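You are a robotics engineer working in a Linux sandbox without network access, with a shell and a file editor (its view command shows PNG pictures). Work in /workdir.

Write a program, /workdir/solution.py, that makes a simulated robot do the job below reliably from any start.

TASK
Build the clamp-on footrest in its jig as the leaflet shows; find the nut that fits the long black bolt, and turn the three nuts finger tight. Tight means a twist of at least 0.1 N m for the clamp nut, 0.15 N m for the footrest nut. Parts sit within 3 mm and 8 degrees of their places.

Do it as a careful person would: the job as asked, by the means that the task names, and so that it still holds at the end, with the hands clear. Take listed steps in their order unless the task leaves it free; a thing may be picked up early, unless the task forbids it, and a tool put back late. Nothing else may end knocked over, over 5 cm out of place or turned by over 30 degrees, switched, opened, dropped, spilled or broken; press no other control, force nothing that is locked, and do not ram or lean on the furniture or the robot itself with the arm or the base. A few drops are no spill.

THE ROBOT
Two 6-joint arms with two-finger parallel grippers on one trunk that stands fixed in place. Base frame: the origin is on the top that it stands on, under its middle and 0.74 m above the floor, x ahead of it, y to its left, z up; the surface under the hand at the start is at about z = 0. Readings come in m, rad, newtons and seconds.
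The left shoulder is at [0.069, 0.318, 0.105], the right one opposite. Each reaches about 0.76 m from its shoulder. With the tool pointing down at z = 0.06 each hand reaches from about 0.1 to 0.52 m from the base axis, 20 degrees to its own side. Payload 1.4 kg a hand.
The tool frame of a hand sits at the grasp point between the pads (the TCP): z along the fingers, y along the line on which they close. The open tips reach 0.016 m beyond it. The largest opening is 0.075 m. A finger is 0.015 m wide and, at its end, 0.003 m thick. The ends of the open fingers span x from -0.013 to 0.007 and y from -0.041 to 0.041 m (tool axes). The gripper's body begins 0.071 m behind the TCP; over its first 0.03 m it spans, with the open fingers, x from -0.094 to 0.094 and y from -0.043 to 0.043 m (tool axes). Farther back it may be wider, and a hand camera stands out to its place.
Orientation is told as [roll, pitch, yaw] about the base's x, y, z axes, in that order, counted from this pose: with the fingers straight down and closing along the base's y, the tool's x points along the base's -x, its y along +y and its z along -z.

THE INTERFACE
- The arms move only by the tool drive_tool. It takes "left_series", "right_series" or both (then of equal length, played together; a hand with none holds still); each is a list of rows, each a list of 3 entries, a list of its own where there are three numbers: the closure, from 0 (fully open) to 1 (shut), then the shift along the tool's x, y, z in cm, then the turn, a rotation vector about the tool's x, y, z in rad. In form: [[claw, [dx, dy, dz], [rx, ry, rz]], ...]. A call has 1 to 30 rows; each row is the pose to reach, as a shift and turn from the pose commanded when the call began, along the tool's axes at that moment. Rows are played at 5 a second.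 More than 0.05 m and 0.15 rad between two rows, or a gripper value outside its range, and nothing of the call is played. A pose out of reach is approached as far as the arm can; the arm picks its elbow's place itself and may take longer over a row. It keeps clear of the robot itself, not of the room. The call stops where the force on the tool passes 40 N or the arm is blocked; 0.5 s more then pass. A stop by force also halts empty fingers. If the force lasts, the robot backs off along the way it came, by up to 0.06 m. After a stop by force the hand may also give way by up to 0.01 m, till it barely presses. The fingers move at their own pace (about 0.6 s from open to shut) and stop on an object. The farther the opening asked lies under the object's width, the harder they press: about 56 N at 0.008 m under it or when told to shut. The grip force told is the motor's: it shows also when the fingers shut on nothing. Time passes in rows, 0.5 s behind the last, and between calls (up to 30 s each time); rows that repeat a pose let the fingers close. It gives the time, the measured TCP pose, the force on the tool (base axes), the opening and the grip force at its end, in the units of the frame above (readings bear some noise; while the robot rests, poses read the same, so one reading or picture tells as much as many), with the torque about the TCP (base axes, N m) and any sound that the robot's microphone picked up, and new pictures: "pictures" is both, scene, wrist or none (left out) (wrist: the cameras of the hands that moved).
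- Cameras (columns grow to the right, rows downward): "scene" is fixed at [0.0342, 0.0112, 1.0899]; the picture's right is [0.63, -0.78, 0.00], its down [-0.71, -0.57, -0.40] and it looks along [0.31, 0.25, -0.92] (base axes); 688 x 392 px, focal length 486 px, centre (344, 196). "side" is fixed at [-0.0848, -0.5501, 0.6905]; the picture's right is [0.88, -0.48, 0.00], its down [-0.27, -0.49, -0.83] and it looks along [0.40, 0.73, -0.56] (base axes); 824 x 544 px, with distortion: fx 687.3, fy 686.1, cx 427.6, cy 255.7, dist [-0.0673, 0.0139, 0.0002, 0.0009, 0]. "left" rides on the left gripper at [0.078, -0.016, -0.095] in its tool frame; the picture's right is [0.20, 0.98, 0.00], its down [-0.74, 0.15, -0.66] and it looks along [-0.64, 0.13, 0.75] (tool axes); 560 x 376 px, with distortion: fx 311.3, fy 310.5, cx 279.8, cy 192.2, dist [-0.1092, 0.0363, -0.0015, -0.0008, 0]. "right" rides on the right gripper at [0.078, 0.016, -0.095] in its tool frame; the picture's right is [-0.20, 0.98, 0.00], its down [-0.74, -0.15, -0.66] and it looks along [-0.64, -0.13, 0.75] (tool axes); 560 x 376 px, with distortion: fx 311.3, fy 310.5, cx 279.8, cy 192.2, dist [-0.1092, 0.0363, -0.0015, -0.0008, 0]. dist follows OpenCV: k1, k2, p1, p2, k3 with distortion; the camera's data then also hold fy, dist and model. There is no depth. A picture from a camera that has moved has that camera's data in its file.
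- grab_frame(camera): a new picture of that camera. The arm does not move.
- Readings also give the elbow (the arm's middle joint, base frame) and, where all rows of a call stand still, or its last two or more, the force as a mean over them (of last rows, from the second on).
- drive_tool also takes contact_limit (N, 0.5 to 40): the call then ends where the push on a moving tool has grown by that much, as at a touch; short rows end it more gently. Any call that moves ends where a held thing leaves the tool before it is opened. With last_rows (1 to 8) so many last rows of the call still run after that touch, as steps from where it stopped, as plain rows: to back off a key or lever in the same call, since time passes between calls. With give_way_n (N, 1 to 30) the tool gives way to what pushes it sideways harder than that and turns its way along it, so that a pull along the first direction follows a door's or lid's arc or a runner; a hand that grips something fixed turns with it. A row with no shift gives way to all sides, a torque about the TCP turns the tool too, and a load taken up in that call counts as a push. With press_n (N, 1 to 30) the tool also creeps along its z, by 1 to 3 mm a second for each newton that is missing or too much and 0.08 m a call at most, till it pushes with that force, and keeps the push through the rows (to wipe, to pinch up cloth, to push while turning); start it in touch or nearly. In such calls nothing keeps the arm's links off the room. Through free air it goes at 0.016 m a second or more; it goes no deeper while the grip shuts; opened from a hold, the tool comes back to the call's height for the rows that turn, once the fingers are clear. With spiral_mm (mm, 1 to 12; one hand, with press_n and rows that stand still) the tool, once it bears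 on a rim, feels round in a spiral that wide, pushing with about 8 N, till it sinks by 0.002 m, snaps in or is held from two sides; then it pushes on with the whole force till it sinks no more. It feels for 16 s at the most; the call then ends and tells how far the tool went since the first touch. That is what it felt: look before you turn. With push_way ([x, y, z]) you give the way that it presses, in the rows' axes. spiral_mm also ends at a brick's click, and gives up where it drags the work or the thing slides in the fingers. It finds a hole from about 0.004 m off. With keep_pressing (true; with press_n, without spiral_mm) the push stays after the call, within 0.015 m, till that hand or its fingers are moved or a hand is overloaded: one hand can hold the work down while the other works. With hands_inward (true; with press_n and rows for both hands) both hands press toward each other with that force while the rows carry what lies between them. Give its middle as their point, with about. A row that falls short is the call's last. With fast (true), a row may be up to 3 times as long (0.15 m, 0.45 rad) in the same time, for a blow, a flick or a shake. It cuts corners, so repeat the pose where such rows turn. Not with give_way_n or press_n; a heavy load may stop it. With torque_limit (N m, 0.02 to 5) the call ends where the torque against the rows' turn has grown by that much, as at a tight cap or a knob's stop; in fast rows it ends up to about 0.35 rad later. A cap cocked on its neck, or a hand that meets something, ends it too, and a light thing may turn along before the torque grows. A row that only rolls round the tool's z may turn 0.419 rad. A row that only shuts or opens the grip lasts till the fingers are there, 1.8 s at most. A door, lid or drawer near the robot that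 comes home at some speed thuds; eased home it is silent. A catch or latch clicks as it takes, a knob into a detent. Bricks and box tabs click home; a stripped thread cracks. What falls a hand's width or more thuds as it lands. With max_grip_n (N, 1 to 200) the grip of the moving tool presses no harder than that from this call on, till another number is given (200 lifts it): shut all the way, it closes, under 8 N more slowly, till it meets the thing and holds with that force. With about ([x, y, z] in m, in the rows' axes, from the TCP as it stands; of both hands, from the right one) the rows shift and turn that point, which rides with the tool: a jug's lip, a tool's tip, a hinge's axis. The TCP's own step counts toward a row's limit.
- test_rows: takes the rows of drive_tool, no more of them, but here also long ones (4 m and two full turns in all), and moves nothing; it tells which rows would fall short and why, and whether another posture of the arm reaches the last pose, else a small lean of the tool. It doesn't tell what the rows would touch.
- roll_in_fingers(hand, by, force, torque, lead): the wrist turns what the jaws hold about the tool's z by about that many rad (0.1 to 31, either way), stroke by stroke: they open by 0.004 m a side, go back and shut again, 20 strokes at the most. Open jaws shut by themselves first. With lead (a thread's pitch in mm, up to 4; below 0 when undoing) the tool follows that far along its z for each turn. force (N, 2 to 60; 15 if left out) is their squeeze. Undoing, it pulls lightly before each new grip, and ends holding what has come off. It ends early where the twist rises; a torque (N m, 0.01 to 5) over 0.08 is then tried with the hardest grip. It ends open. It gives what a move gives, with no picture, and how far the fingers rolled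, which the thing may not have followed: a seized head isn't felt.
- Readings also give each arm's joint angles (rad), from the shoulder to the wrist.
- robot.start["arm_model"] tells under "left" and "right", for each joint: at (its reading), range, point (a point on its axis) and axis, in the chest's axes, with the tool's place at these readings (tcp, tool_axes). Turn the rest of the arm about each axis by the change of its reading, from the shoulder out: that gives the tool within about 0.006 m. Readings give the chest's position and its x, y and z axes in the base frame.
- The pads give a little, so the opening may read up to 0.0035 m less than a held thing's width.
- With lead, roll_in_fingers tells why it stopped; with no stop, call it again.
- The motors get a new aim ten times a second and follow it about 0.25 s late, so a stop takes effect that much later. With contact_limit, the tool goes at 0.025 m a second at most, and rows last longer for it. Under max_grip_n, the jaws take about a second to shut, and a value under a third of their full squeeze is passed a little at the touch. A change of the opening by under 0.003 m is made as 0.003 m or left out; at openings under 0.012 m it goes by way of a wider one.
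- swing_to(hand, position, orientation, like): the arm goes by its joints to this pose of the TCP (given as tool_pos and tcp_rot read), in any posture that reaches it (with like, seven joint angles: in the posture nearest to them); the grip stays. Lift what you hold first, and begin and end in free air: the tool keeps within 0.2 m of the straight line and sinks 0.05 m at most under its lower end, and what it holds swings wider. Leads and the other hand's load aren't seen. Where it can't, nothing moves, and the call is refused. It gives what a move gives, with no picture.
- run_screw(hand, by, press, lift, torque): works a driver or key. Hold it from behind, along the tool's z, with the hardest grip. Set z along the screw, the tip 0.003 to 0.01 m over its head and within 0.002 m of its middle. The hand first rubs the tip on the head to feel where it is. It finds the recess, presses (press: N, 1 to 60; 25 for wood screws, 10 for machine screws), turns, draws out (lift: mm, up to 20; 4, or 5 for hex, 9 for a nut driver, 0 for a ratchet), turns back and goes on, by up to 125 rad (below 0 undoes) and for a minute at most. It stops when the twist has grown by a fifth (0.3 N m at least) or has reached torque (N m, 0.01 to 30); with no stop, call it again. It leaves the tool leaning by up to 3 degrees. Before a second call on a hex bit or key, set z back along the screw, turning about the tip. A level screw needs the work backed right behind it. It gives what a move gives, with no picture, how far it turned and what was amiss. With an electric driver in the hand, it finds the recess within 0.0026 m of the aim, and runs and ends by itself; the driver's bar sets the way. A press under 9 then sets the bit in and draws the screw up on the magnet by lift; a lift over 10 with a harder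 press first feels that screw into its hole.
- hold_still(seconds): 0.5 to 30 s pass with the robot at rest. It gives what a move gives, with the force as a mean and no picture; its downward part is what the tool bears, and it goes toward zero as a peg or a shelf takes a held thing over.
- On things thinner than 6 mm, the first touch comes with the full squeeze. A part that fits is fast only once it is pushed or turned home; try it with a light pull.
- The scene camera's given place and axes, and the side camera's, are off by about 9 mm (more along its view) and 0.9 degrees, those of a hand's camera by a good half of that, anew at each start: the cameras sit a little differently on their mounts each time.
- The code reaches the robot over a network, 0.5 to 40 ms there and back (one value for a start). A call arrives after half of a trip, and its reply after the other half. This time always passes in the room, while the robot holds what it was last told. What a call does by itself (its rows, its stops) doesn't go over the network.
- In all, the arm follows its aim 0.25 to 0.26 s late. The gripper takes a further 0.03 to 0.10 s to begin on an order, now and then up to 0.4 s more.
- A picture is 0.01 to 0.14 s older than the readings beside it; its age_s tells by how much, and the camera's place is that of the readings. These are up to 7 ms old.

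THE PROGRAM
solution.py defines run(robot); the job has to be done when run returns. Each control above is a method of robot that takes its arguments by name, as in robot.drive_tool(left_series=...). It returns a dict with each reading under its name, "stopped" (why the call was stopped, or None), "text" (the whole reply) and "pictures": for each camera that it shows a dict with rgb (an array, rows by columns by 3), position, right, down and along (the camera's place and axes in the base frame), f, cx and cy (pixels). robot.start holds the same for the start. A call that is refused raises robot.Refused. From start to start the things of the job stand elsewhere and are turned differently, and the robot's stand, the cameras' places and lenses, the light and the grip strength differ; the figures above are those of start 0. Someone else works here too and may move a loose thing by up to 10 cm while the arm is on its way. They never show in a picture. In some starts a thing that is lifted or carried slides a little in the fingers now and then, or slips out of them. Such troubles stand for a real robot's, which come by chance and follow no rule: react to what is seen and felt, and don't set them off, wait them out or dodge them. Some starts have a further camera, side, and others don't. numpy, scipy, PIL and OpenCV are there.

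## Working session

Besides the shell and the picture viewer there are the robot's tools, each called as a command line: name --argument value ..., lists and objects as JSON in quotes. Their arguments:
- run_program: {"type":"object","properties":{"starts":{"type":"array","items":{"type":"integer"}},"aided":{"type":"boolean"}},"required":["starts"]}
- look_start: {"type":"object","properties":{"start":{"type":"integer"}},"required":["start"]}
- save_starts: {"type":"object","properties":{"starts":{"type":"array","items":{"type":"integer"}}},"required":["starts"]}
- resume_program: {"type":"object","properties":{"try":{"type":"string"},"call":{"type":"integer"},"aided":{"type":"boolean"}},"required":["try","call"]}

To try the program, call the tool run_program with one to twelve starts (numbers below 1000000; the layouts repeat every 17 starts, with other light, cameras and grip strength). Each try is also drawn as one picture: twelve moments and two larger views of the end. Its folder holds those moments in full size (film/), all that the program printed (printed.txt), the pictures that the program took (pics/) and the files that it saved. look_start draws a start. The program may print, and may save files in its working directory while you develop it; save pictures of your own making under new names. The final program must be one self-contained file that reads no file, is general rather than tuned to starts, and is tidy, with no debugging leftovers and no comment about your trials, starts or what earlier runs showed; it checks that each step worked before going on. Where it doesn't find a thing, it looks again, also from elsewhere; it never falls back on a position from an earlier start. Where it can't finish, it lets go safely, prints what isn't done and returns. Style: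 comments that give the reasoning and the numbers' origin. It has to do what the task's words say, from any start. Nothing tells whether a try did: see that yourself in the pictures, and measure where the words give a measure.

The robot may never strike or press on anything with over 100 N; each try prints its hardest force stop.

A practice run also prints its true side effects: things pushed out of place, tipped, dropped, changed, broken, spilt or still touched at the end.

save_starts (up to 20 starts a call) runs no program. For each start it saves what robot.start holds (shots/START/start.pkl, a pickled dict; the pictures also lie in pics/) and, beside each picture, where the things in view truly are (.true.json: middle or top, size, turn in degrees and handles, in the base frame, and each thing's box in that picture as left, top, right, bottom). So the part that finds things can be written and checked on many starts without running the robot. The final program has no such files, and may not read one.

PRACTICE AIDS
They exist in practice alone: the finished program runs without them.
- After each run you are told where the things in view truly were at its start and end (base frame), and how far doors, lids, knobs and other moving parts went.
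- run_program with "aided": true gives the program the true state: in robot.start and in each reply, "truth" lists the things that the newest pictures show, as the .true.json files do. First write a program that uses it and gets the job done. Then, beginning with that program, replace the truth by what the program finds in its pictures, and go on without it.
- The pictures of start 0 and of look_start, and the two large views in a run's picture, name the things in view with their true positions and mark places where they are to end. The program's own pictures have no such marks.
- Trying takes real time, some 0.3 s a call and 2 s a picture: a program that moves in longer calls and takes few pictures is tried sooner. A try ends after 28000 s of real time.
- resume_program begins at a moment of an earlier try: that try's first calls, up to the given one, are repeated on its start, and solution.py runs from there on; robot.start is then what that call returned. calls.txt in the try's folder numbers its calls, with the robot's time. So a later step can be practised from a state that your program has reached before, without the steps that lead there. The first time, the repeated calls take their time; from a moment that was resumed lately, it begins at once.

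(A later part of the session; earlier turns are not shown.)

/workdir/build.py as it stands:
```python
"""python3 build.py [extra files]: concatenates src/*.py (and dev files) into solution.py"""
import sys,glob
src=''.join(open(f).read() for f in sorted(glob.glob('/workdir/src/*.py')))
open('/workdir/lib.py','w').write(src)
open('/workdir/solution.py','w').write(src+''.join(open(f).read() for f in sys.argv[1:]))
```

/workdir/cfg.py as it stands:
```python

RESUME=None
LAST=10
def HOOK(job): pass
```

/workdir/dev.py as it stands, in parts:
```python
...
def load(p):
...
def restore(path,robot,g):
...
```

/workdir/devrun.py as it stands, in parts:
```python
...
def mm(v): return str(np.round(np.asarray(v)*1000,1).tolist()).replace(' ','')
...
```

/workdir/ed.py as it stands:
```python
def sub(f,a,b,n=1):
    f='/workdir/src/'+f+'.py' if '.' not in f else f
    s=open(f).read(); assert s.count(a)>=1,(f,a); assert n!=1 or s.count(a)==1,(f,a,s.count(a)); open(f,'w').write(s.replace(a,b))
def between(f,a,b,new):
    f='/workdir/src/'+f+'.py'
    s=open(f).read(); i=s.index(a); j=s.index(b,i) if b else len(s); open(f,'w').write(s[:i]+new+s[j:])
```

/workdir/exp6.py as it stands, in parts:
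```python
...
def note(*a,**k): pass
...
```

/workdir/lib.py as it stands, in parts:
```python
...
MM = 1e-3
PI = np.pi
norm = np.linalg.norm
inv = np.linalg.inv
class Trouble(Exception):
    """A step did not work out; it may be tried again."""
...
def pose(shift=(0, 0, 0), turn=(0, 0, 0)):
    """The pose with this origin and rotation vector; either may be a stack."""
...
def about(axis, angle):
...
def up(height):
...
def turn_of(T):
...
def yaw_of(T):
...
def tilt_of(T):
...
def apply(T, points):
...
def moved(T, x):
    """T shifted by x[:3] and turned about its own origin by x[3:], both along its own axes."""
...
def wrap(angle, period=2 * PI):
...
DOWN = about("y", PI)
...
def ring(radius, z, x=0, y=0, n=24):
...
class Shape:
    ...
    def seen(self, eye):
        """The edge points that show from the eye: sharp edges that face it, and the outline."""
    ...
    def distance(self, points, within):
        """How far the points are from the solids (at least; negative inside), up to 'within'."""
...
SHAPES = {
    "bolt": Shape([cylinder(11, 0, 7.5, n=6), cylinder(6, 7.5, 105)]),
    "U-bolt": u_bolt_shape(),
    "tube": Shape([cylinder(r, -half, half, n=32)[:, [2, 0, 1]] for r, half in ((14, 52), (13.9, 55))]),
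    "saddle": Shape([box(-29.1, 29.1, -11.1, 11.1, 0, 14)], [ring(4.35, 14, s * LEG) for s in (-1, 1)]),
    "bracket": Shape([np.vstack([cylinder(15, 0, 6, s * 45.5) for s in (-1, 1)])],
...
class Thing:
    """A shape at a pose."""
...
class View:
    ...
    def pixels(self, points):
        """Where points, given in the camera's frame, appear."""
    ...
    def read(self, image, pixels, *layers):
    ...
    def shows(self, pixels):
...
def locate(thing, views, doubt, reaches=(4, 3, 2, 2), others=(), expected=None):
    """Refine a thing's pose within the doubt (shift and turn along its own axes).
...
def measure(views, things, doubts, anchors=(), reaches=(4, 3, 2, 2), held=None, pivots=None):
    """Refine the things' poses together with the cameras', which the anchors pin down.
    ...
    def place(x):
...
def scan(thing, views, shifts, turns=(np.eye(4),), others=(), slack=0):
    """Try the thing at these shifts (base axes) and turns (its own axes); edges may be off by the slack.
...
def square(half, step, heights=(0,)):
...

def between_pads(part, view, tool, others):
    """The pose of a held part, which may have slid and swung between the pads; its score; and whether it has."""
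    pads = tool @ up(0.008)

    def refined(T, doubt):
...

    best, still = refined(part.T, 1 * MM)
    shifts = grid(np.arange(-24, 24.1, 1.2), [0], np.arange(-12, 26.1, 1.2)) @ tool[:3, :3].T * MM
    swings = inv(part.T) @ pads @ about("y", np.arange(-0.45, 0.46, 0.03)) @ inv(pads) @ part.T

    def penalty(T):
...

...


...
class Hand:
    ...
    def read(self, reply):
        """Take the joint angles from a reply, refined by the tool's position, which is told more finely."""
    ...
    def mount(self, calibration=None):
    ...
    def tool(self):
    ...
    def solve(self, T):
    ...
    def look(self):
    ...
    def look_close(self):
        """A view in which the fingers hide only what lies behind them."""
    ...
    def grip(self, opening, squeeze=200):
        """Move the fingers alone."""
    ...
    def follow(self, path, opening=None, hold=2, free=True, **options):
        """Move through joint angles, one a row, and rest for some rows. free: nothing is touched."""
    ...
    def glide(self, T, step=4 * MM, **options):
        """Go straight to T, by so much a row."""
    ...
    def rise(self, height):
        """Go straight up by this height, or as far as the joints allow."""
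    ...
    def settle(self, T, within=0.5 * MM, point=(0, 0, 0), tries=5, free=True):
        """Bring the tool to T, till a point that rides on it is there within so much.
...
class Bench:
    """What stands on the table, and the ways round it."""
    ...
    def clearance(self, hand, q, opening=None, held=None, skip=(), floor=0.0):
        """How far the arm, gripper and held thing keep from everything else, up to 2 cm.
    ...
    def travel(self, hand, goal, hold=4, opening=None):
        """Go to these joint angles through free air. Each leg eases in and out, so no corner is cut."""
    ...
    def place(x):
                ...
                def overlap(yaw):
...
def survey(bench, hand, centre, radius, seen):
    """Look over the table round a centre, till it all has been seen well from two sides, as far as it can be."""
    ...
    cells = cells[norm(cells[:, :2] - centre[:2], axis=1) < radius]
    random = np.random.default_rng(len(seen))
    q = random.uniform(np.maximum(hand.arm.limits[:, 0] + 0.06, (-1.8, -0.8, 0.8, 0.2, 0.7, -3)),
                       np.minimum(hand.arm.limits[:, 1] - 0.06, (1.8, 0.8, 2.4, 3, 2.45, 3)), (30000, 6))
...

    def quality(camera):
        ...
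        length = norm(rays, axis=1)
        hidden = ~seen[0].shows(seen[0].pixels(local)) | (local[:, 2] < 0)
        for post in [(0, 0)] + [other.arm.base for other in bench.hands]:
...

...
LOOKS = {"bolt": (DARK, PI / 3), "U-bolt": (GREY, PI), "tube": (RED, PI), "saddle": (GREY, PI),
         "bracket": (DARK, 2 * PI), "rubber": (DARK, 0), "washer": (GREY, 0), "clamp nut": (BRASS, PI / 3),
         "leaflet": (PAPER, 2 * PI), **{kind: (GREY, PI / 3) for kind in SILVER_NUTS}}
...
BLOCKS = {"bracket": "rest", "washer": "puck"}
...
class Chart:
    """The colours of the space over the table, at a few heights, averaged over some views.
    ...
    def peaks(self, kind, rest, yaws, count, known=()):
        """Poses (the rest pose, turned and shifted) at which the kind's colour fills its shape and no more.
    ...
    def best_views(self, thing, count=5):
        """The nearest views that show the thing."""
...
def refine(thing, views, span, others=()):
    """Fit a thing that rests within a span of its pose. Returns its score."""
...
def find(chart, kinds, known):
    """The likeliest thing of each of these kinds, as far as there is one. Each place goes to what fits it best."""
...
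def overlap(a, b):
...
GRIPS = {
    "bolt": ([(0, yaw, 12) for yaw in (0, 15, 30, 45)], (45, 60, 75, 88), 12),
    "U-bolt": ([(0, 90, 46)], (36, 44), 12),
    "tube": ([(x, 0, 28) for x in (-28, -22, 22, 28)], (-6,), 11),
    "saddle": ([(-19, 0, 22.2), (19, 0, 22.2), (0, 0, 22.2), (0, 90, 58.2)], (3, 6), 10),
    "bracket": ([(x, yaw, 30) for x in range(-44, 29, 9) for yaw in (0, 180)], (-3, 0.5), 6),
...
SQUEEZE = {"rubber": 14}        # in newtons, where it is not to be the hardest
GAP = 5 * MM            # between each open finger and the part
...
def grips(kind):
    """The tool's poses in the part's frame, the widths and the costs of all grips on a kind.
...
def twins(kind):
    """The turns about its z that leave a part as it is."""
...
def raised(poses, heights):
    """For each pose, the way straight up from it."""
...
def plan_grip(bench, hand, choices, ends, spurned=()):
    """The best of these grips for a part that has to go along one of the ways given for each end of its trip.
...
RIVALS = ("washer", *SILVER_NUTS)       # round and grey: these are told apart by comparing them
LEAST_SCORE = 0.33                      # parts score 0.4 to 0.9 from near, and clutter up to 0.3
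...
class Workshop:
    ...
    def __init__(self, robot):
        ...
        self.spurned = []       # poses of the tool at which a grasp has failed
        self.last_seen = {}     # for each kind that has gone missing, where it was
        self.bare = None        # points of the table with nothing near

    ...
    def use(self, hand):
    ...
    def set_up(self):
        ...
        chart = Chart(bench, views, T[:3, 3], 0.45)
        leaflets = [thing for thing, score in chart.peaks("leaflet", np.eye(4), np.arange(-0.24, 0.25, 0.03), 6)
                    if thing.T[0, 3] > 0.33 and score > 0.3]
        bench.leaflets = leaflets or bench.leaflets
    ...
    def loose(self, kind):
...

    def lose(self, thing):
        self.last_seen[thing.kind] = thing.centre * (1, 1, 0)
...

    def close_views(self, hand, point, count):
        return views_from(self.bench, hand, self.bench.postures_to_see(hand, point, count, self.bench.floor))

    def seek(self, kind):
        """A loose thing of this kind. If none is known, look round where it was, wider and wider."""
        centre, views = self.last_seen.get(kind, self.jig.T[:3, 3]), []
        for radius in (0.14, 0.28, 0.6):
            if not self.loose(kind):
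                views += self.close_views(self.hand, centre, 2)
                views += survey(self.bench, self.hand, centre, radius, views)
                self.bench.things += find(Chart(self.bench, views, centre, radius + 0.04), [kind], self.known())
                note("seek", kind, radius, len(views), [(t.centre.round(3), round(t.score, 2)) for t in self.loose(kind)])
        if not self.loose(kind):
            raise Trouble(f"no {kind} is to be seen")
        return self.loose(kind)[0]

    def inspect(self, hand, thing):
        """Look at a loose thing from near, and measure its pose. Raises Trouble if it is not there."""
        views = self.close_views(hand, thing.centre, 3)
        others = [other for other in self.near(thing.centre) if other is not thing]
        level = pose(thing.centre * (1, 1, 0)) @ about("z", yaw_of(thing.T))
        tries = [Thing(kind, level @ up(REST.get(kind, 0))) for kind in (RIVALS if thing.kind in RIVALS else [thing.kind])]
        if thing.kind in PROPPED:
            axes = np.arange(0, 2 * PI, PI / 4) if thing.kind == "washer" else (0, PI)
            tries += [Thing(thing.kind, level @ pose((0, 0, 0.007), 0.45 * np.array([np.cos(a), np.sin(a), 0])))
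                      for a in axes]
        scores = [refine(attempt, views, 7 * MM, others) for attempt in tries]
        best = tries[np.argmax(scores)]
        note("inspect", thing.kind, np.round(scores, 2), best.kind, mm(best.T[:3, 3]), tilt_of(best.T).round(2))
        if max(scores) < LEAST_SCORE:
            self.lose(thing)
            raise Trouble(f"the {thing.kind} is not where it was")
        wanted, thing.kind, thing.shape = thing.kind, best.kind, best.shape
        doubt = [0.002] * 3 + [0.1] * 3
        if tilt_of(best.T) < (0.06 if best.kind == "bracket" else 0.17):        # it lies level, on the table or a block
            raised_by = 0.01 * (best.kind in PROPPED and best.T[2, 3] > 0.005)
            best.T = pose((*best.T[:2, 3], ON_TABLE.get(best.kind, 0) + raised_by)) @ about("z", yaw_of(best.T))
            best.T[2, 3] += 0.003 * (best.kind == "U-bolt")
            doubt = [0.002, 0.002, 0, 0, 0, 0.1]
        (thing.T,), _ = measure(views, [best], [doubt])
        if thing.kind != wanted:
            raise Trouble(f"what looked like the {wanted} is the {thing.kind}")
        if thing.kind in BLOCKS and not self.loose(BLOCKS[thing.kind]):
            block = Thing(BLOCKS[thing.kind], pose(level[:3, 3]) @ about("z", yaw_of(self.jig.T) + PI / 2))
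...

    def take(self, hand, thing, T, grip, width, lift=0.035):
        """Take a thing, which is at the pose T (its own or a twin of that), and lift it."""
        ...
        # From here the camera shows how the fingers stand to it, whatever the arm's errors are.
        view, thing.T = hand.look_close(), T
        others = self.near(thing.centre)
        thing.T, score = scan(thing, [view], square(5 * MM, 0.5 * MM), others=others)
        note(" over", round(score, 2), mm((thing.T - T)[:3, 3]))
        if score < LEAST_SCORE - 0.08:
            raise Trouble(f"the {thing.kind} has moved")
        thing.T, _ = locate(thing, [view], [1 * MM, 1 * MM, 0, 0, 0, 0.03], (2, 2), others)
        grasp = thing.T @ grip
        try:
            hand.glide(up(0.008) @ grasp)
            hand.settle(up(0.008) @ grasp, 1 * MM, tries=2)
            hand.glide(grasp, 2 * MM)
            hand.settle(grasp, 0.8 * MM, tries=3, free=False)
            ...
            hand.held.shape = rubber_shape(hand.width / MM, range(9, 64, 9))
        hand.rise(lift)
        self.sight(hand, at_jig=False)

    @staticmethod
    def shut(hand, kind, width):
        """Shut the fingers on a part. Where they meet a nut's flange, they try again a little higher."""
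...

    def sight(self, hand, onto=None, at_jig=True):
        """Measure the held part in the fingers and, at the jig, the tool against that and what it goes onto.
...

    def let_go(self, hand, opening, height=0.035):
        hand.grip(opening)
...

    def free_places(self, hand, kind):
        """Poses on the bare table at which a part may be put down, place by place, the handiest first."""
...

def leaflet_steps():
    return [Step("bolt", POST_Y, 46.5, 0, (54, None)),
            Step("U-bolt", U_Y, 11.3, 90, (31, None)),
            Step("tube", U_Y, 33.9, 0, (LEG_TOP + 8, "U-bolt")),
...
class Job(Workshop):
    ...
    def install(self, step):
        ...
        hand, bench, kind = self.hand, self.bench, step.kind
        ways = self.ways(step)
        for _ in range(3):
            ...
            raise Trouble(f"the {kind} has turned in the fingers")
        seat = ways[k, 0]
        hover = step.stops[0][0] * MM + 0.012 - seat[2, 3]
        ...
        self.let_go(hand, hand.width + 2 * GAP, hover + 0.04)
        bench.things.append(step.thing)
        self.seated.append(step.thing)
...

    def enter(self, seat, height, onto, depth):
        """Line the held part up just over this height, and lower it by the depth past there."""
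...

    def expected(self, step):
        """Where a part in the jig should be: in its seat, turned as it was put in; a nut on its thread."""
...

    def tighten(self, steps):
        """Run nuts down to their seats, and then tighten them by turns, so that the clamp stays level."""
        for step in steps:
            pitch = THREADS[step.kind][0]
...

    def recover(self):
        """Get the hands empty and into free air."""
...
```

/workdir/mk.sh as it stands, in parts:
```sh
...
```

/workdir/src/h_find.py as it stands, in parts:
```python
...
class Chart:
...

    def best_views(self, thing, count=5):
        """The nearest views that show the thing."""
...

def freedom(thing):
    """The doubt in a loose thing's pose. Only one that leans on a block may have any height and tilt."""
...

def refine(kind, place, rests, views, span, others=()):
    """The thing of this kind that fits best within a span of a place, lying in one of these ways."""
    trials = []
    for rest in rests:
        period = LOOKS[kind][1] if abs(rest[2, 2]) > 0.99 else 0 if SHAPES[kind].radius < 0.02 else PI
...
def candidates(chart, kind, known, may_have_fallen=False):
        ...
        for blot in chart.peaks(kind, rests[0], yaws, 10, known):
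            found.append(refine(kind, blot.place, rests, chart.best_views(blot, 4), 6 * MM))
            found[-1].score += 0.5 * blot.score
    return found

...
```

```bash
cd /workdir; cat > e2.py <<'E'
from ed import *
sub('j_work','''        self.last_seen = {}     # for each kind that has gone missing, where it was
''','''        self.missing = []       # things that are gone, where they last were
        self.ghosts = []        # things that were thought to be there, but did not show from near
''')
sub('j_work','''        leaflets = [thing for thing, score in chart.peaks("leaflet", np.eye(4), np.arange(-0.24, 0.25, 0.03), 6)
                    if thing.T[0, 3] > 0.33 and score > 0.3]''','''        leaflets = [thing for thing in chart.peaks("leaflet", np.eye(4), np.arange(-0.24, 0.25, 0.03), 6)
                    if thing.T[0, 3] > 0.33 and thing.score > 0.3]''')
between('j_work','    def lose(','    def close_views','')
between('j_work','    def seek(','    def take(','''    def seek(self, kind):
        """A loose thing of this kind, seen from near. If none is known, look round where it was, wider and wider."""
        hand, bench = self.hand, self.bench
        rivals = [thing for other in RIVALS for thing in self.loose(other) if not thing.sure] * (kind in RIVALS)
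        for suspect in dict.fromkeys(self.loose(kind) + rivals):
            thing = self.inspect(hand, suspect)
            if thing and thing.kind == kind:
                return thing
            if not thing:
                self.missing.append(suspect)
        gone, views = next((thing for thing in self.missing[::-1] if thing.kind == kind), self.jig), []
        for centre, radius in ((gone.place[:3, 3], 0.14), (gone.place[:3, 3], 0.28), (self.jig.T[:3, 3], 0.5)):
            views += self.close_views(hand, centre, 2)
            views += survey(bench, hand, centre, radius, views)
            # What has only been seen from afar may have been mistaken, and be what is sought.
            known = [thing for thing in self.known() if thing.sure or thing.rests is None or radius < 0.2]
            suspects = candidates(Chart(bench, views, centre, radius + 0.04), kind, known, True)
            for thing in suspects:
                thing.score -= 0.3 * sum(ghost.kind == kind and overlap(ghost, thing) for ghost in self.ghosts)
            suspects = sorted(suspects, key=lambda thing: -thing.score)[:3]
            note("seek", kind, radius, len(views), [(mm(t.centre), round(float(t.score), 2)) for t in suspects])
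            for suspect in suspects:
                thing = suspect.score > 0.35 and self.inspect(hand, suspect)
                if thing and thing.kind == kind:
                    self.missing = [other for other in self.missing if other is not gone]
                    return thing
        raise Trouble(f"no {kind} is to be seen")

    def inspect(self, hand, suspect):
        """Look at a loose thing from near. Returns what is there, with its pose measured, or None."""
        bench = self.bench
        views = self.close_views(hand, suspect.centre, 3)
        if not views:
            views = survey(bench, hand, suspect.centre, 0.04, [])
        if suspect in bench.things:
            bench.things.remove(suspect)
        others = [other for other in self.near(suspect.centre) if other.rests is None or not overlap(other, suspect)]
        trials = [refine(kind, suspect.place, suspect.rests if kind == suspect.kind else
                         laid_out(kind) + fallen(kind) * int(tilt_of(suspect.rest) > 1), views, 7 * MM, others)
                  for kind in (RIVALS if suspect.kind in RIVALS else [suspect.kind])]
        thing = max(trials, key=lambda trial: trial.score)
        note("inspect", suspect.kind, len(views), np.round([t.score for t in trials], 2), thing.kind, mm(thing.T[:3, 3]), tilt_of(thing.T).round(2))
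        if thing.score < LEAST_SCORE:
            self.ghosts.append(suspect)
            return None
        (thing.T,), _ = measure(views, [thing], [freedom(thing)], pivots=[pose(thing.centre)])
        thing.sure = True
        bench.things = [thing] + [other for other in bench.things if other.rests is None or not overlap(other, thing)]
        if thing.kind in BLOCKS and thing.T[2, 3] > 0.002 and not self.loose(BLOCKS[thing.kind]):
            block = Thing(BLOCKS[thing.kind], pose(thing.centre * (1, 1, 0)) @ about("z", yaw_of(self.jig.T) + PI / 2))
            block.T, score = scan(block, views, square(thing.shape.radius + block.shape.radius, 1 * MM),
                                  others=[thing, *others])
            note(block.kind, round(score, 2), mm((inv(self.jig.T) @ block.T)[:2, 3]))
            if score > 0.25:
                bench.things.append(block)
        return thing

    @staticmethod
    def holds(thing):
        """The ways to take hold of a thing, the better first: the poses that it may be taken to have, and grips."""
        usual = [(thing.T @ twins(thing.kind), grips(thing.kind))] if tilt_of(thing.T) < 1 else []
        return usual + ([(thing.T[None], level_grips(thing))] if tilt_of(thing.T) > 0.2 else [])

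''')
sub('j_work','''        view, thing.T = hand.look_close(), T
        others = self.near(thing.centre)
        thing.T, score = scan(thing, [view], square(5 * MM, 0.5 * MM), others=others)
        note(" over", round(score, 2), mm((thing.T - T)[:3, 3]))
        if score < LEAST_SCORE - 0.08:
            raise Trouble(f"the {thing.kind} has moved")
        thing.T, _ = locate(thing, [view], [1 * MM, 1 * MM, 0, 0, 0, 0.03], (2, 2), others)
        grasp = thing.T @ grip
''','''        view, part = hand.look_close(), Thing(thing.kind, T)
        others = [other for other in self.near(thing.centre) if other is not thing]
        part.T, score = scan(part, [view], square(5 * MM, 0.5 * MM), others=others)
        note(" over", round(score, 2), mm((part.T - T)[:3, 3]))
        if score < LEAST_SCORE - 0.08:
            self.spurned.append(T @ grip)
            raise Trouble(f"the {thing.kind} has moved")
        part.T = locate(part, [view], [1 * MM, 1 * MM, 0, 0, 0, 0.03], (2, 2), others)
        grasp = part.T @ grip
''')
sub('j_work','''            hand.glide(up(0.008) @ grasp)
            hand.settle(up(0.008) @ grasp, 1 * MM, tries=2)
''','''            hand.glide(up(0.008) @ grasp)
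            hand.settle(up(0.008) @ grasp, 1 * MM, tries=2)
''')
sub('j_work','''        self.lose(thing)
        hand.held, hand.held_width = Thing(thing.kind, inv(hand.tool) @ thing.T), hand.width
''','''        bench.things.remove(thing)
        hand.held, hand.held_width = Thing(thing.kind, inv(hand.tool) @ part.T), hand.width
        self.home = part.T if tilt_of(part.T) < 0.01 else None
''')
sub('j_work','''        self.bare = None ''','''        self.home = None        # the pose from which the held part was taken, if it stood level there
        self.bare = None ''')
sub('j_work','''        hand.rise(lift)
        self.sight(hand, at_jig=False)''','''        hand.rise(LIFT[-1])
        self.sight(hand)''')
sub('j_work',', width, lift=0.035):',', width):')
between('j_work','    def sight(','    def let_go','''    def sight(self, hand, error=None, onto=None):
        """Measure the held part in the fingers and, at the jig, the tool against that and what it goes onto.

        The arm's error is what a pose has to be multiplied by, for the tool to get there. At the jig,
        it is given as far as it is known, and returned as it now shows.
        """
        held, view = hand.held, hand.look_close()
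        if hand.width < hand.held_width - 3 * MM:
            raise Trouble(f"the {held.kind} has slipped out")
        targets = [onto] if onto else []
        anchors = [] if error is None else [thing for thing in [self.jig, *self.seated] if thing is not onto]
        back, believed = np.eye(4) if error is None else inv(error), view.T
        view.T, tool = back @ view.T, back @ hand.tool
        part = Thing(held.kind, tool @ held.T, held.shape)
        part.T, held.score, slid = between_pads(part, view, tool, anchors + targets, held.score or 1)
        doubts = [[0.8 * MM, 0.3 * MM, 0.8 * MM, 0.01, 0.015, 0.015]] + [[0.3 * MM] * 2 + [0] + [0.005] * 3] * len(targets)
        poses, (camera,) = measure([view], [part, *targets], doubts, anchors, (5, 4, 3, 2, 2), part,
                                   [tool @ up(0.008)] + [thing.T for thing in targets])
        before = held.T
        part.T, held.T = poses[0], inv(tool) @ poses[0]
        if onto:
            onto.T = poses[1]
        error = believed @ inv(camera)
        note(" sight %.2f" % held.score, "SLID" * slid, mm((held.T - before)[:3, 3]), mm(turn_of(held.T @ inv(before))), "arm", mm((error @ part.T - part.T)[:3, 3]))
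        self.robot.note("sight", view=view.T, camera=camera, part=(part.kind, part.T), things=[(t.kind, t.T) for t in anchors + targets], mount=hand.mount())
        return error

''')
sub('d_view','def between_pads(part, view, tool, others):\n    """The pose of a held part, which may have slid and swung between the pads; its score; and whether it has."""',
 'def between_pads(part, view, tool, others, last_score):\n    """The pose of a held part, which may have slid and swung between the pads; its score; and whether it has."""')
sub('d_view','''    best, still = refined(part.T, 1 * MM)
''','''    best, still = refined(part.T, 1 * MM)
    if still > last_score - 0.02:
        return best, still, False
''')
between('j_work','    def free_places(','','''    def put_downs(self, hand, kind, seat):
        """Stacks of poses in which a part may be put on the bare table, with how it then rests; the handiest first.

        Best is a turn to the building arm like that in its seat, so that one grip serves for both. Where
        the fingertips reach below the part, it has to be let go a little over the table.
        """
        spots, chosen = np.c_[self.bare, np.full(len(self.bare), 0.005)], []
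        room = SHAPES[kind].radius + 0.025
        for thing in self.known():
            spots = spots[thing.shape.distance(apply(inv(thing.T), spots), room + 0.01) > room]
        cost = sum((norm(spots[:, :2] - other.arm.base, axis=1) - 0.28) ** 2 for other in (hand, self.hand))
        cost += 0.1 * norm(spots - self.jig.T[:3, 3], axis=1) ** 2
        for _ in range(min(len(spots), 8)):
            chosen.append(spots[cost.argmin()] * (1, 1, 0))
            cost[norm(spots - chosen[-1], axis=1) < 0.05] += 1
        rests = [resting(kind)] + fallen(kind)[:1] * ("nut" in kind)        # an upturned nut is righted in two steps
        for rest, drop, spread, spot in itertools.product(rests, (0, 4, 8, 14), (0.45, PI), chosen):
            round_arm = [np.arctan2(*(point[:2] - self.hand.arm.base)[::-1]) for point in (spot, seat[:3, 3])]
            yaws = np.arange(0, 2 * PI, PI / 12)
            yaws = yaws[abs(wrap(yaws, LOOKS[kind][1] or PI / 12)) <= spread] + yaw_of(seat) + round_arm[0] - round_arm[1]
            yield pose(spot + (0, 0, drop * MM)) @ about("z", yaws) @ rest, rest

    def put_aside(self, hand, seat):
        """Put the held part down: back where it was, or else wherever that can be done."""
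        kind = hand.held.kind
        home = [] if self.home is None else [(self.home[None], resting(kind))]
        for poses, rest in itertools.chain(home, self.put_downs(hand, kind, seat)):
            plan = plan_grip(self.bench, hand, (inv(hand.held.T)[None], [hand.width], np.zeros(1)),
                             [raised(poses, LIFT + 2 * MM)])
            if plan:
                break
        else:
            raise Trouble(f"there is no place to put the {kind} down")
        T = poses[plan[3][0]]
        note("put down", kind, mm(T[:3, 3]), tilt_of(T).round(2))
        self.bench.travel(hand, hand.solve(up(0.025) @ T @ inv(hand.held.T)))
        self.sight(hand)
        hand.glide(up(0.006) @ T @ inv(hand.held.T), free=False)
        hand.glide(up(-0.001) @ T @ inv(hand.held.T), 2 * MM, free=False)
        thing = Thing(kind, pose((hand.tool @ hand.held.T - T)[:3, 3] * (1, 1, 0)) @ T)
        thing.rest, thing.rests = rest, laid_out(kind) + fallen(kind) * ("nut" in kind)
        self.let_go(hand, hand.width + 2 * GAP, apply(T, thing.shape.corners)[:, 2].max() - hand.tool[2, 3] + 0.035)
        self.bench.things.insert(0, thing)

    def bring(self, hand, thing, seat):
        """Put a thing that cannot be taken straight to its seat where it can. Returns whether this hand could."""
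        for here, choices in self.holds(thing):
            start = raised(here, LIFT)
            if plan_grip(self.bench, hand, choices, [start], self.spurned):
                for poses, _ in self.put_downs(hand, thing.kind, seat):
                    plan = plan_grip(self.bench, hand, choices, [start, raised(poses, LIFT)], self.spurned)
                    if plan:
                        _, grip, width, (i, _) = plan
                        note("bring", hand.side, thing.kind, "%.2f" % plan[0], "lean %.2f" % tilt_of(here[i] @ grip @ DOWN))
                        self.take(hand, thing, here[i], grip, width)
                        self.home = None
                        self.put_aside(hand, seat)
                        return True
        return False

    def fetch(self, kind, ways):
        """Take a part so that it can go along one of these ways, which is returned; regrip it first if need be."""
        hand, helper = self.hand, self.hands[self.hand is self.hands[0]]
        for regrips in range(4):
            thing, plan = self.seek(kind), None
            here, choices = self.holds(thing)[0]
            if tilt_of(thing.T) < 1 or kind == "U-bolt":    # what has fallen over is stood up first, if it can stand
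                plan = plan_grip(self.bench, hand, choices, [raised(here, LIFT), ways], self.spurned)
            good = plan and (plan[0] < 2.5 or regrips or kind == "U-bolt")
            if not good and self.bring(hand, thing, ways[0, 0]):
                continue
            if plan:
                cost, grip, width, (i, k) = plan
                note(kind, "plan %.2f pitch %.1f" % (cost, -np.arctan2(-grip[2, 0], -grip[2, 2])), mm(grip[:3, 3]))
                self.take(hand, thing, here[i], grip, width)
                return ways[k]
            self.use(helper)
            thing = self.inspect(helper, thing)
            if not thing or not self.bring(helper, thing, ways[0, 0]):
                break
            self.use(hand)
        raise Trouble(f"the {kind} is out of reach")
''')
# ---- job
between('k_job','        ways = self.ways(step)','        seat = ways[k, 0]','''        way = self.fetch(kind, self.ways(step))
        if hand.arm.room(hand.solve(way @ inv(hand.held.T))).min() < 0.01:
            raise Trouble(f"the {kind} has turned in the fingers")
''')
between('k_job','        seat = ways[k, 0]','        bench.things.append(step.thing)','''        seat, error = way[0], np.eye(4)
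        hover = step.stops[0][0] * MM + 0.012 - seat[2, 3]
        bench.travel(hand, hand.solve(up(hover) @ seat @ inv(hand.held.T)))
        for height, onto in step.stops:
            depth = THREADS[kind][1] if kind in THREADS else 6 * MM
            error = self.enter(seat, height * MM, self.part(onto), depth, error)
        if kind in THREADS:
            return self.start_nut(step, error)
        for _ in range(3):      # where it sticks, it may slide in the fingers instead of going down
            self.lower(error @ seat @ inv(hand.held.T), 1.5 * MM, (0, 1, 2, 3))
            error = self.sight(hand, error)
            T = inv(error) @ hand.tool @ hand.held.T
            note(" down", mm((inv(seat) @ T)[:3, 3]), mm(turn_of(inv(seat) @ T)), hand.reply["left_force"])
            if T[2, 3] < seat[2, 3] + 2.5 * MM:
                break
        else:
            raise Trouble(f"the {kind} does not go down")
        step.thing = Thing(kind, T)
        self.let_go(hand, hand.width + 2 * GAP, hover + 0.04)
''')
between('k_job','    def enter(','    def expected','''    def enter(self, seat, height, onto, depth, error):
        """Line the held part up just over this height, and lower it by the depth past there. Returns the arm's error.

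        Where it meets a rim, it is lifted and tried a little aside: dragged, it would take the loose bolt along.
        """
        hand, slack = self.hand, min(3 * MM, depth - 1.3 * MM)
        hole = inv(seat) @ (*(onto.T if onto else seat)[:2, 3], seat[2, 3], 1)

        def tool_for(gap):
            return pose(aside) @ error @ self.lined_up(seat, height + gap, onto) @ inv(hand.held.T)

        def miss(gap):
            return ((tool_for(gap) - hand.tool) @ hand.held.T @ hole)[:3]

        error = self.sight(hand, error, onto)
        for aside in POKES:
            # The joints stick and slip, so that a millimetre is about as near as they get.
            for gap, within in np.array([(9, 2.5), (3, 0.7), (3, 0.9), (3, 1.1), (3, 1.4)]) * MM:
                if norm(miss(gap) * (1, 1, 0.3 * (gap < 5 * MM))) > within:
                    hand.settle(tool_for(gap), 0.6 * within, (hand.held.T @ hole)[:3], 3)
                    error = self.sight(hand, error, onto)
                    note("  miss", mm(miss(gap)))
            through = self.lower(tool_for(-depth), slack, (0, 1))
            error = self.sight(hand, error, onto)
            note("  in", through, mm(aside), mm(miss(-depth)))
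            if through and -miss(-depth)[2] < slack + 1 * MM:
                return error
            hand.rise(miss(6 * MM)[2] + 2 * MM)
        raise Trouble(f"the {hand.held.kind} does not go in")

    def lower(self, T, within, radii):
        """Lower the tool to T and press lightly; where the part catches, work it round in circles of these radii (mm).

        The arm gives by about 1.5 mm a newton, so the way is gone in pieces, to press with 10 N at most.
        """
        hand, start = self.hand, self.hand.tool
        off = inv(start) @ T
        pieces = int(norm(off[:3, 3]) / 0.014) + 1
        for k in range(1, pieces + 1):
            goal = moved(start, np.r_[off[:3, 3], turn_of(off)] * k / pieces)
            slack = within if k == pieces else 4 * MM
            hand.glide(up(-1.5 * MM * (k == pieces)) @ goal, 2 * MM, free=False)
            for radius in radii:
                if hand.tool[2, 3] < goal[2, 3] + slack:
                    break
                note("  caught", mm((hand.tool - goal)[:3, 3]), radius, hand.reply["left_force"])
                press = max(hand.tool[2, 3] - 5 * MM, goal[2, 3] - 3 * MM) - goal[2, 3]
                a = np.linspace(0, 4 * PI, 21)[:-1]
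                r = radius * MM * np.sin(a / 4) ** 0.5
                circles = pose(np.c_[r * np.cos(a), r * np.sin(a), np.full(len(a), press)])
                hand.follow(hand.solve(circles @ goal)[::1 if radius else 8], free=False)
                hand.glide(up(-1.5 * MM * (k == pieces)) @ goal, 2 * MM, free=False)
            if hand.tool[2, 3] > goal[2, 3] + slack:
                return False
        return True

''')
sub('k_job','''

def leaflet_steps''','''# Where to try a hole, from where the pictures show it: twice there, then on two rings round it.
POKES = np.vstack([np.zeros((2, 3)), ring(1.5, 0, n=6), ring(3, 0, n=10)[np.arange(10) * 3 % 10]]) * MM


def leaflet_steps''')
between('k_job','    def recover(','','''    def recover(self, seat):
        """Get the hands empty and into free air."""
        for hand in self.hands:
            if hand.held:
                hand.grip(0, SQUEEZE.get(hand.held.kind, 200))
                if hand.width < hand.held_width - 3 * MM:
                    self.missing.append(Thing(hand.held.kind, hand.tool @ hand.held.T))
                    note("TROUBLE dropped at", mm(hand.tool[:3, 3]))
                    hand.held = None
            if hand.held:
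                hand.rise(0.11 if norm((hand.tool - self.jig.T)[:2, 3]) < 0.1 else 0.02)
                self.put_aside(hand, seat)
            elif self.bench.clearance(hand, hand.q, floor=self.bench.floor - 0.03)[0] < 0.008:
                self.let_go(hand, hand.width + 2 * GAP)
        self.use(self.hand)

    def attempt(self, action, step):
        """Do something for a step, and try again after trouble."""
        for tries in range(8):
            try:
                if tries:
                    self.recover(self.jig.T @ step.seat)
                return action(step)
            except Trouble as trouble:
                note("TROUBLE", trouble)
                last = trouble
        raise last

    def do(self, i):
        step = self.steps[i]
        self.attempt(self.install, step)
        self.bench.floor = 0.09         # with the bolt in its place, the rubber is the tallest loose part
        if step.kind in THREADS and all(other.thing for other in self.steps if other.kind == step.kind):
            self.attempt(self.tighten, step)
''')
sub('k_job','''    def tighten(self, steps):
        """Run nuts down to their seats, and then tighten them by turns, so that the clamp stays level."""
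''','''    def tighten(self, last):
        """Run the nuts of a kind down to their seats, and then tighten them by turns, so that the clamp stays level."""
        steps = [step for step in self.steps if step.kind == last.kind]
''')
# survey
sub('g_calib','''    random = np.random.default_rng(len(seen))
''','''    random, sample = np.random.default_rng(len(seen)), hand.look()
''')
sub('g_calib','seen[0].shows(seen[0].pixels(local))','sample.shows(sample.pixels(local))')
E
python3 e2.py; ./mk.sh - 10; cat > t8.py <<'E'
from offl import *
from shapefit import *
import lib
for s in map(int,sys.argv[1:]):
    run='015_start%d'%s; call=int(open(f'runs/{run}/notes.txt').readline().split()[-1])
    job=dev.restore(run+'/s0',None,lib.__dict__); h=job.hand; R=Fake(None); h.robot=R; V=[]
    job.bench.fixed=Bench(job.hands).fixed
    for n,k,r in dev.load('runs/'+run)[1:]:
        if r.get('_n',0)>call: break
        if 'left_joint angles' in r:
            for g in job.hands: g.read(r)
        if n=='grab_frame' and k['camera']=='left': R.next=r; V.append(h.look())
    job.bench.things=[job.jig]; t0=time.time(); chart=Chart(job.bench,V,job.jig.T[:3,3],.45)
    F=find(chart,[*GRIPS,"clamp nut","oversize nut","undersize nut"],job.known()); TT=true_things(run,job.jig.T)
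    print(s,len(V),'%.0fs'%(time.time()-t0),*['%s %.2f%s'%(t.kind[:5],t.score,'' if min(norm((t.centre-u.centre)[:2]) for u in TT if u.kind==t.kind)<.008 else ' WRONG') for t in F])
    for u in TT:
        if not any(t.kind==u.kind and norm((t.centre-u.centre)[:2])<.008 for t in F):
            B=chart.best_views(u,4); print('  missed',u.kind,u.centre,[round(float(norm(v.T[:3,3]-u.centre)),2) for v in B]); save([zoom(v,[],u.centre,.05,240) for v in B],4,'v/m%d.png'%s)
E
python3 t8.py 18 22
```

```text
18 26 13s washe 1.19 rubbe 1.17 saddl 1.16 brack 1.13 tube 1.13 bolt 1.07 U-bol 1.04 WRONG footr 0.90 overs 0.90 under 0.88 clamp 0.76 clamp 0.71
  missed U-bolt [0.23 0.58 0.03] [0.24, 0.26, 0.31, 0.32]
22 26 13s rubbe 1.12 brack 1.09 washe 1.09 bolt 0.99 overs 0.94 under 0.94 tube 0.89 WRONG footr 0.88 saddl 0.87 U-bol 0.76 clamp 0.72 clamp 0.64
  missed tube [0.36 0.33 0.01] [0.34, 0.3, 0.32, 0.35]
```

```bash
cd /workdir; cat >> t8.py <<'E'
            t=[t for t in F if t.kind==u.kind][0]; print('   found',t.centre); B2=chart.best_views(t,4)
            save([zoom(v,[],u.centre,.06,240) for v in B]+[zoom(v,[t],t.centre,.06,240) for v in B2],4,'v/m%d.png'%s)
E
python3 t8.py 18 22 | grep found; python3 -c "
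import cv2,numpy as np
cv2.imwrite('/workdir/v/a.png',np.vstack([cv2.imread('/workdir/v/m%d.png'%s) for s in (18,22)]))"
```

```text
   found [-0.08  0.14  0.03]
   found [0.37 0.33 0.01]
```

View /workdir/v/a.png

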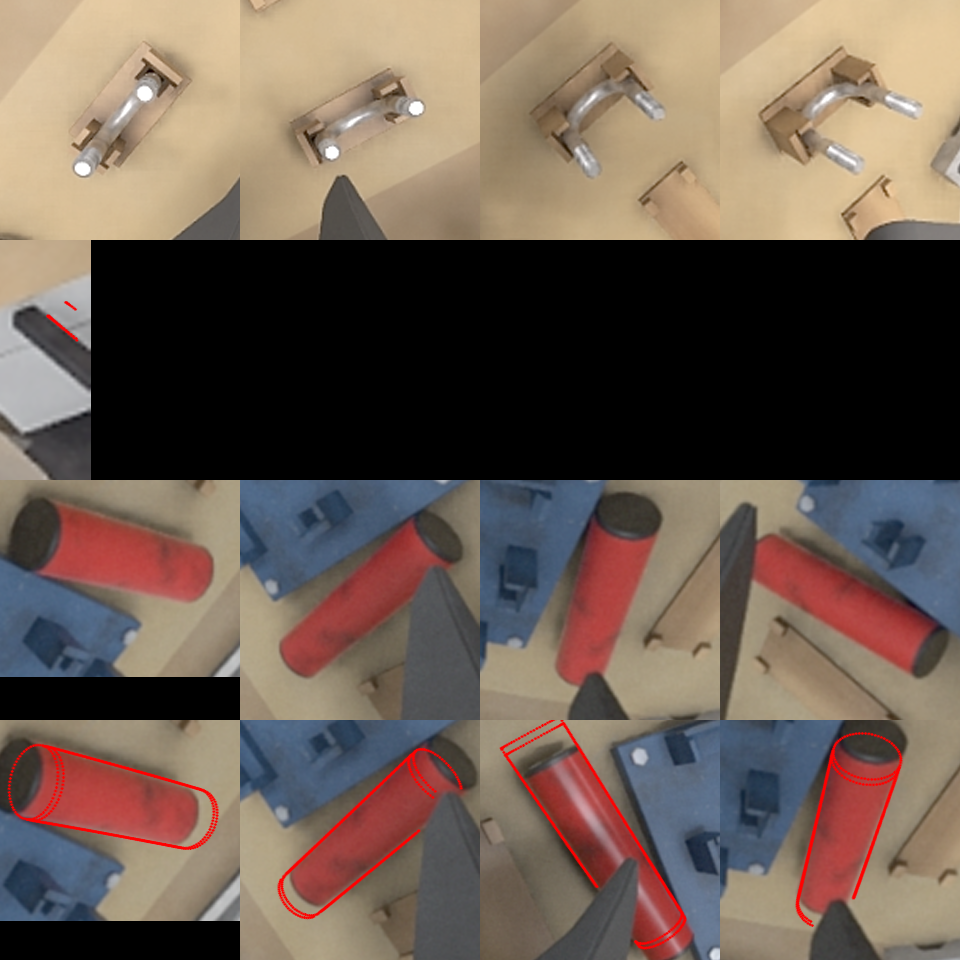

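```bash
cd /workdir; cat > e3.py <<'E'
from ed import *
between('h_find','    def best_views','def freedom','''    def best_views(self, thing, count):
        """The nearest views that show most of the thing."""
        def merit(view):
            local = apply(inv(view.T) @ thing.T, thing.shape.points[::5])
            share = (view.shows(view.pixels(local)) & (local[:, 2] > 0.03)).mean()
            return (share > 0.6) * share ** 2 / norm(local.mean(0))
        return sorted(filter(merit, self.views), key=merit)[::-1][:count]


''')
sub('h_find','''            found.append(refine(kind, blot.place, rests, chart.best_views(blot, 4), 6 * MM))
            found[-1].score += 0.5 * blot.score
''','''            views = chart.best_views(blot, 4)
            found.append(refine(kind, blot.place, rests, views))
            found[-1].score = (found[-1].score + 0.5 * blot.score) * min(len(views) / 3, 1)
''')
sub('h_find','''def refine(kind, place, rests, views, span, others=()):
    """The thing of this kind that fits best within a span of a place, lying in one of these ways."""
    trials = []
''','''def refine(kind, place, rests, views, others=()):
    """The thing of this kind that fits best near a place, lying in one of these ways."""
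    trials, span = [], 6 * MM + 0.09 * SHAPES[kind].radius
''')
sub('j_work',', views, 7 * MM, others)',', views, others)')
E
python3 e3.py; ./mk.sh - 10; python3 t8.py 17 18 19 20 > o1 & python3 t8.py 21 22 23 24; wait; cat o1
```

```text
21 26 22s washe 1.21 tube 1.11 rubbe 1.09 brack 1.03 saddl 0.99 bolt 0.97 U-bol 0.89 overs 0.85 footr 0.81 under 0.81 clamp 0.75 clamp 0.63
22 26 23s rubbe 1.12 brack 1.09 washe 1.09 tube 1.06 bolt 0.99 overs 0.94 under 0.94 footr 0.88 saddl 0.87 U-bol 0.76 clamp 0.72 clamp 0.64
23 26 23s washe 1.24 tube 1.20 saddl 1.19 brack 1.10 rubbe 1.09 bolt 0.93 overs 0.89 footr 0.86 under 0.85 U-bol 0.78 clamp 0.76 clamp 0.75
24 26 21s saddl 1.19 washe 1.17 brack 1.16 tube 1.14 rubbe 1.13 bolt 1.00 overs 0.88 under 0.88 footr 0.85 clamp 0.78 U-bol 0.78 clamp 0.75
17 26 22s saddl 1.20 washe 1.15 rubbe 1.13 tube 1.10 brack 1.03 bolt 1.02 overs 0.89 under 0.88 footr 0.84 clamp 0.78 clamp 0.68 U-bol 0.67
18 26 20s washe 1.19 rubbe 1.17 saddl 1.16 brack 1.13 tube 1.13 bolt 1.07 footr 0.90 overs 0.90 under 0.88 U-bol 0.77 clamp 0.76 clamp 0.71
19 26 22s rubbe 1.05 saddl 1.04 brack 1.02 tube 1.00 washe 0.93 clamp 0.78 U-bol 0.73 footr 0.72 under 0.72 overs 0.70 clamp 0.60 bolt 0.34 WRONG
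  missed bolt [0.26 0.39 0.05] [0.25, 0.25]
   found [0.25 0.39 0.05]
20 26 23s washe 1.24 tube 1.15 brack 1.13 saddl 1.13 rubbe 1.10 bolt 0.96 overs 0.91 under 0.88 footr 0.86 U-bol 0.78 clamp 0.76 clamp 0.74
```

```bash
cd /workdir; cat > t4.py <<'E'
from offl import *
import pickle
def start(l): return pickle.load(open(f'shots/{l}/start.pkl','rb'))
lib.Hand.allowed=lambda s,q: s.own_gap(q)>0.002
for l in list(range(17))[int(sys.argv[1])::2]:
    R=Fake(start(l)); job=Job(R); hs=job.hands; B=job.bench; h=hs[0]; hs[1].q=np.array([-0.5,-0.3,1.75,1.2,PI/2,0]); h.q=np.array([0,-0.3,1.75,1.2,PI/2,0])
    h.calibration[3]=float(sys.argv[2])
    T,J=truth(l); jig=pose(J); TT=true_things('start%d'%l,jig); job.jig=Thing('jig',jig,JIG)
    B.leaflets=[Thing('leaflet',pose((max(J[0]+.12,max(t.T[0,3] for t in TT)+.025),y,0))) for y in(-.21,.21,.63)]
    B.things=[job.jig,Thing('rest',jig@pose((-.12,-.002,0))@about('z',PI/2))]+TT; o=[]; t0=time.time()
    for step in job.steps:
        k=step.kind; t=[t for t in TT if t.kind==k][0]; TT.remove(t)
        if k=='bracket': t.T[2,3]=0.0101
        elif k=='tube': t.T[2,3]=0.014
        elif k!='U-bolt': t.T[2,3]=0
        e=[raised(t.T@twins(k),LIFT),job.ways(step)]
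        p=plan_grip(B,h,grips(k),e); nv=len(B.postures_to_see(h,t.centre,3,B.floor)); p1=p or plan_grip(B,h,grips(k),e[:1])
        g=h.own_gap(h.solve(e[0][p1[3][0],0]@p1[1]))*1000 if p1 else 0
        if not p or p[0]>1.2 or nv<3 or g<18: o.append(('%s %.1f(%.1f)'%(k[:3],p[0],-np.arctan2(-p[1][2,0],-p[1][2,2])) if p else '**'+k[:3]+('-rg%.1f'%p1[0] if p1 else '-NO'))+' r%.0f g%.0f v%d |'%(norm(t.centre[:2]-h.arm.base)*1000,g,nv))
        B.things.remove(t); B.floor=.09
        t.T=jig@step.seat; B.things.append(t)
    print(l,'%.0fs'%(time.time()-t0),' '.join(o))
E
python3 t4.py 0 0 > o1 & python3 t4.py 1 0; wait; cat o1
```

```text
1 1s foo 1.1(-0.2) r134 g3 v3 |
3 1s sad 0.9(0.6) r115 g16 v3 | cla 1.2(0.5) r95 g9 v3 | cla 0.0(-0.1) r170 g16 v3 |
5 1s cla 0.8(0.2) r119 g3 v3 | **foo-rg0.6 r88 g10 v0 |
7 1s 
9 2s bol 0.4(-0.1) r95 g8 v0 |
11 2s 
13 2s **foo-NO r94 g0 v3 |
15 2s **bol-NO r73 g0 v0 |
0 2s cla 0.7(0.2) r105 g5 v3 | rub 0.2(-0.5) r138 g13 v3 | **foo-rg0.2 r115 g22 v3 |
2 2s rub 0.1(-0.4) r141 g15 v3 |
4 1s 
6 1s cla 0.7(0.2) r111 g6 v3 |
8 2s 
10 2s 
12 1s sad 1.3(0.0) r130 g3 v3 |
14 3s **tub-rg0.1 r220 g26 v3 | **sad-NO r415 g0 v3 |
16 1s 
```

```bash
cd /workdir; cat > t9.py <<'E'
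exec(open('t4.py').read().split("for l in list")[0])
lib.Hand.allowed=lambda s,q: True
for l,k in ((5,'footrest nut'),(9,'bolt'),(13,'footrest nut'),(15,'bolt'),(14,'saddle'),(14,'tube'),(0,'footrest nut')):
    R=Fake(start(l)); job=Job(R); hs=job.hands; B=job.bench; h=hs[0]; hs[1].q=np.array([-0.5,-0.3,1.75,1.2,PI/2,0]); h.q=np.array([0,-0.3,1.75,1.2,PI/2,0])
    T,J=truth(l); jig=pose(J); TT=true_things('start%d'%l,jig); job.jig=Thing('jig',jig,JIG)
    B.leaflets=[Thing('leaflet',pose((max(J[0]+.12,max(t.T[0,3] for t in TT)+.025),y,0))) for y in(-.21,.21,.63)]
    B.things=[job.jig]+TT; t=[t for t in TT if t.kind==k][0]; t.T[2,3]=.014*(k=='tube')
    G,W,C=grips(k); tools=(t.T@twins(k))[:,None]@G; q=h.solve(tools); ok=h.arm.room(q)>.03
    g=np.where(ok,h.own_gap(np.nan_to_num(q)),-1); o=np.argsort(-g.ravel())[:3]
    print(l,k,'rel',(t.centre[:2]-h.arm.base)*1000,'jig',(t.centre-J)*1000,'yaw',yaw_of(t.T).round(2),ok.sum())
    for i,j in zip(*np.unravel_index(o,g.shape)): print('    gap %.1f'%(g[i,j]*1000),q[i,j],'clear %.1f'%(B.clearance(h,q[i,j],W[j]+.01)[0]*1000),'z',(G[j][2,3]*1000).round(),'lean %.1f'%tilt_of(tools[i,j]@DOWN))
E
python3 t9.py
```

```text
5 footrest nut rel [ 53.  -70.1] jig [-235.   -3.    7.] yaw 2.98 97
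    gap 11.0 [ 0.53 -0.2   2.53  1.08  1.46  0.36] clear 2.7 z 20.0 lean 0.3
    gap 10.2 [ 0.5  -0.08  2.5   1.11  1.44  0.32] clear 2.6 z 20.0 lean 0.4
    gap 8.9 [0.48 0.03 2.46 1.13 1.42 0.29] clear 2.6 z 20.0 lean 0.5
9 bolt rel [88.1 35.1] jig [-200.   202.    52.5] yaw -2.08 1061
    gap 15.1 [-0.58 -0.23  2.32  1.34  1.51  0.21] clear 5.0 z 76.0 lean 0.3
    gap 14.9 [-0.6  -0.13  2.3   1.37  1.49  0.19] clear 5.0 z 76.0 lean 0.4
    gap 14.7 [-0.57 -0.34  2.35  1.32  1.52  0.23] clear 5.0 z 75.0 lean 0.2
13 footrest nut rel [55.9 75. ] jig [-232.  -58.    7.] yaw -3.05 92
    gap 3.0 [-0.4   0.46  2.31  1.25  1.82 -0.2 ] clear -16.4 z 19.0 lean 0.9
    gap 1.9 [-0.39  0.55  2.27  1.29  1.83 -0.17] clear -25.1 z 21.0 lean 1.0
    gap 0.7 [-0.39  0.64  2.24  1.34  1.84 -0.14] clear -33.5 z 24.0 lean 1.1
15 bolt rel [ 56.9 -45.9] jig [-181.   171.    52.5] yaw -1.59 877
    gap 2.2 [0.23 0.3  2.31 1.41 1.41 0.13] clear -6.3 z 60.0 lean 0.9
    gap 2.0 [0.42 0.08 2.31 1.45 1.48 0.11] clear 0.9 z 75.0 lean 0.7
    gap 1.9 [0.59 0.29 2.25 1.5  1.54 0.03] clear -5.6 z 75.0 lean 0.9
14 saddle rel [ 394.2 -130.9] jig [106. -64.   7.] yaw 2.78 165
    gap 244.3 [0.3  0.6  1.44 1.08 1.77 1.51] clear -11.0 z 18.0 lean 0.2
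    gap 243.9 [ 0.38  0.6   1.45  1.09  1.47 -1.56] clear -7.5 z 18.0 lean 0.1
    gap 243.9 [ 0.42  0.61  1.45  1.08  1.57 -1.52] clear -7.6 z 18.0 lean 0.0
14 tube rel [219.2  23.1] jig [-69.  90.  14.] yaw -3.04 68
    gap 89.3 [-0.1   0.34  1.89  1.11  1.57 -0.  ] clear -1.4 z 9.0 lean 0.2
    gap 89.1 [-0.1   0.43  1.81  1.2   1.57 -0.  ] clear -1.4 z 10.0 lean 0.3
    gap 87.2 [-0.11  0.25  1.99  1.01  1.57 -0.  ] clear -1.8 z 9.0 lean 0.1
0 footrest nut rel [ 79.1 -83.1] jig [-209. -166.    7.] yaw -0.89 91
    gap 23.2 [ 0.35 -0.03  2.44  1.08  1.38  0.47] clear 2.6 z 20.0 lean 0.4
    gap 21.9 [0.32 0.08 2.4  1.11 1.35 0.43] clear 2.6 z 20.0 lean 0.5
    gap 21.7 [ 0.39 -0.13  2.48  1.05  1.42  0.52] clear 2.7 z 20.0 lean 0.3
```

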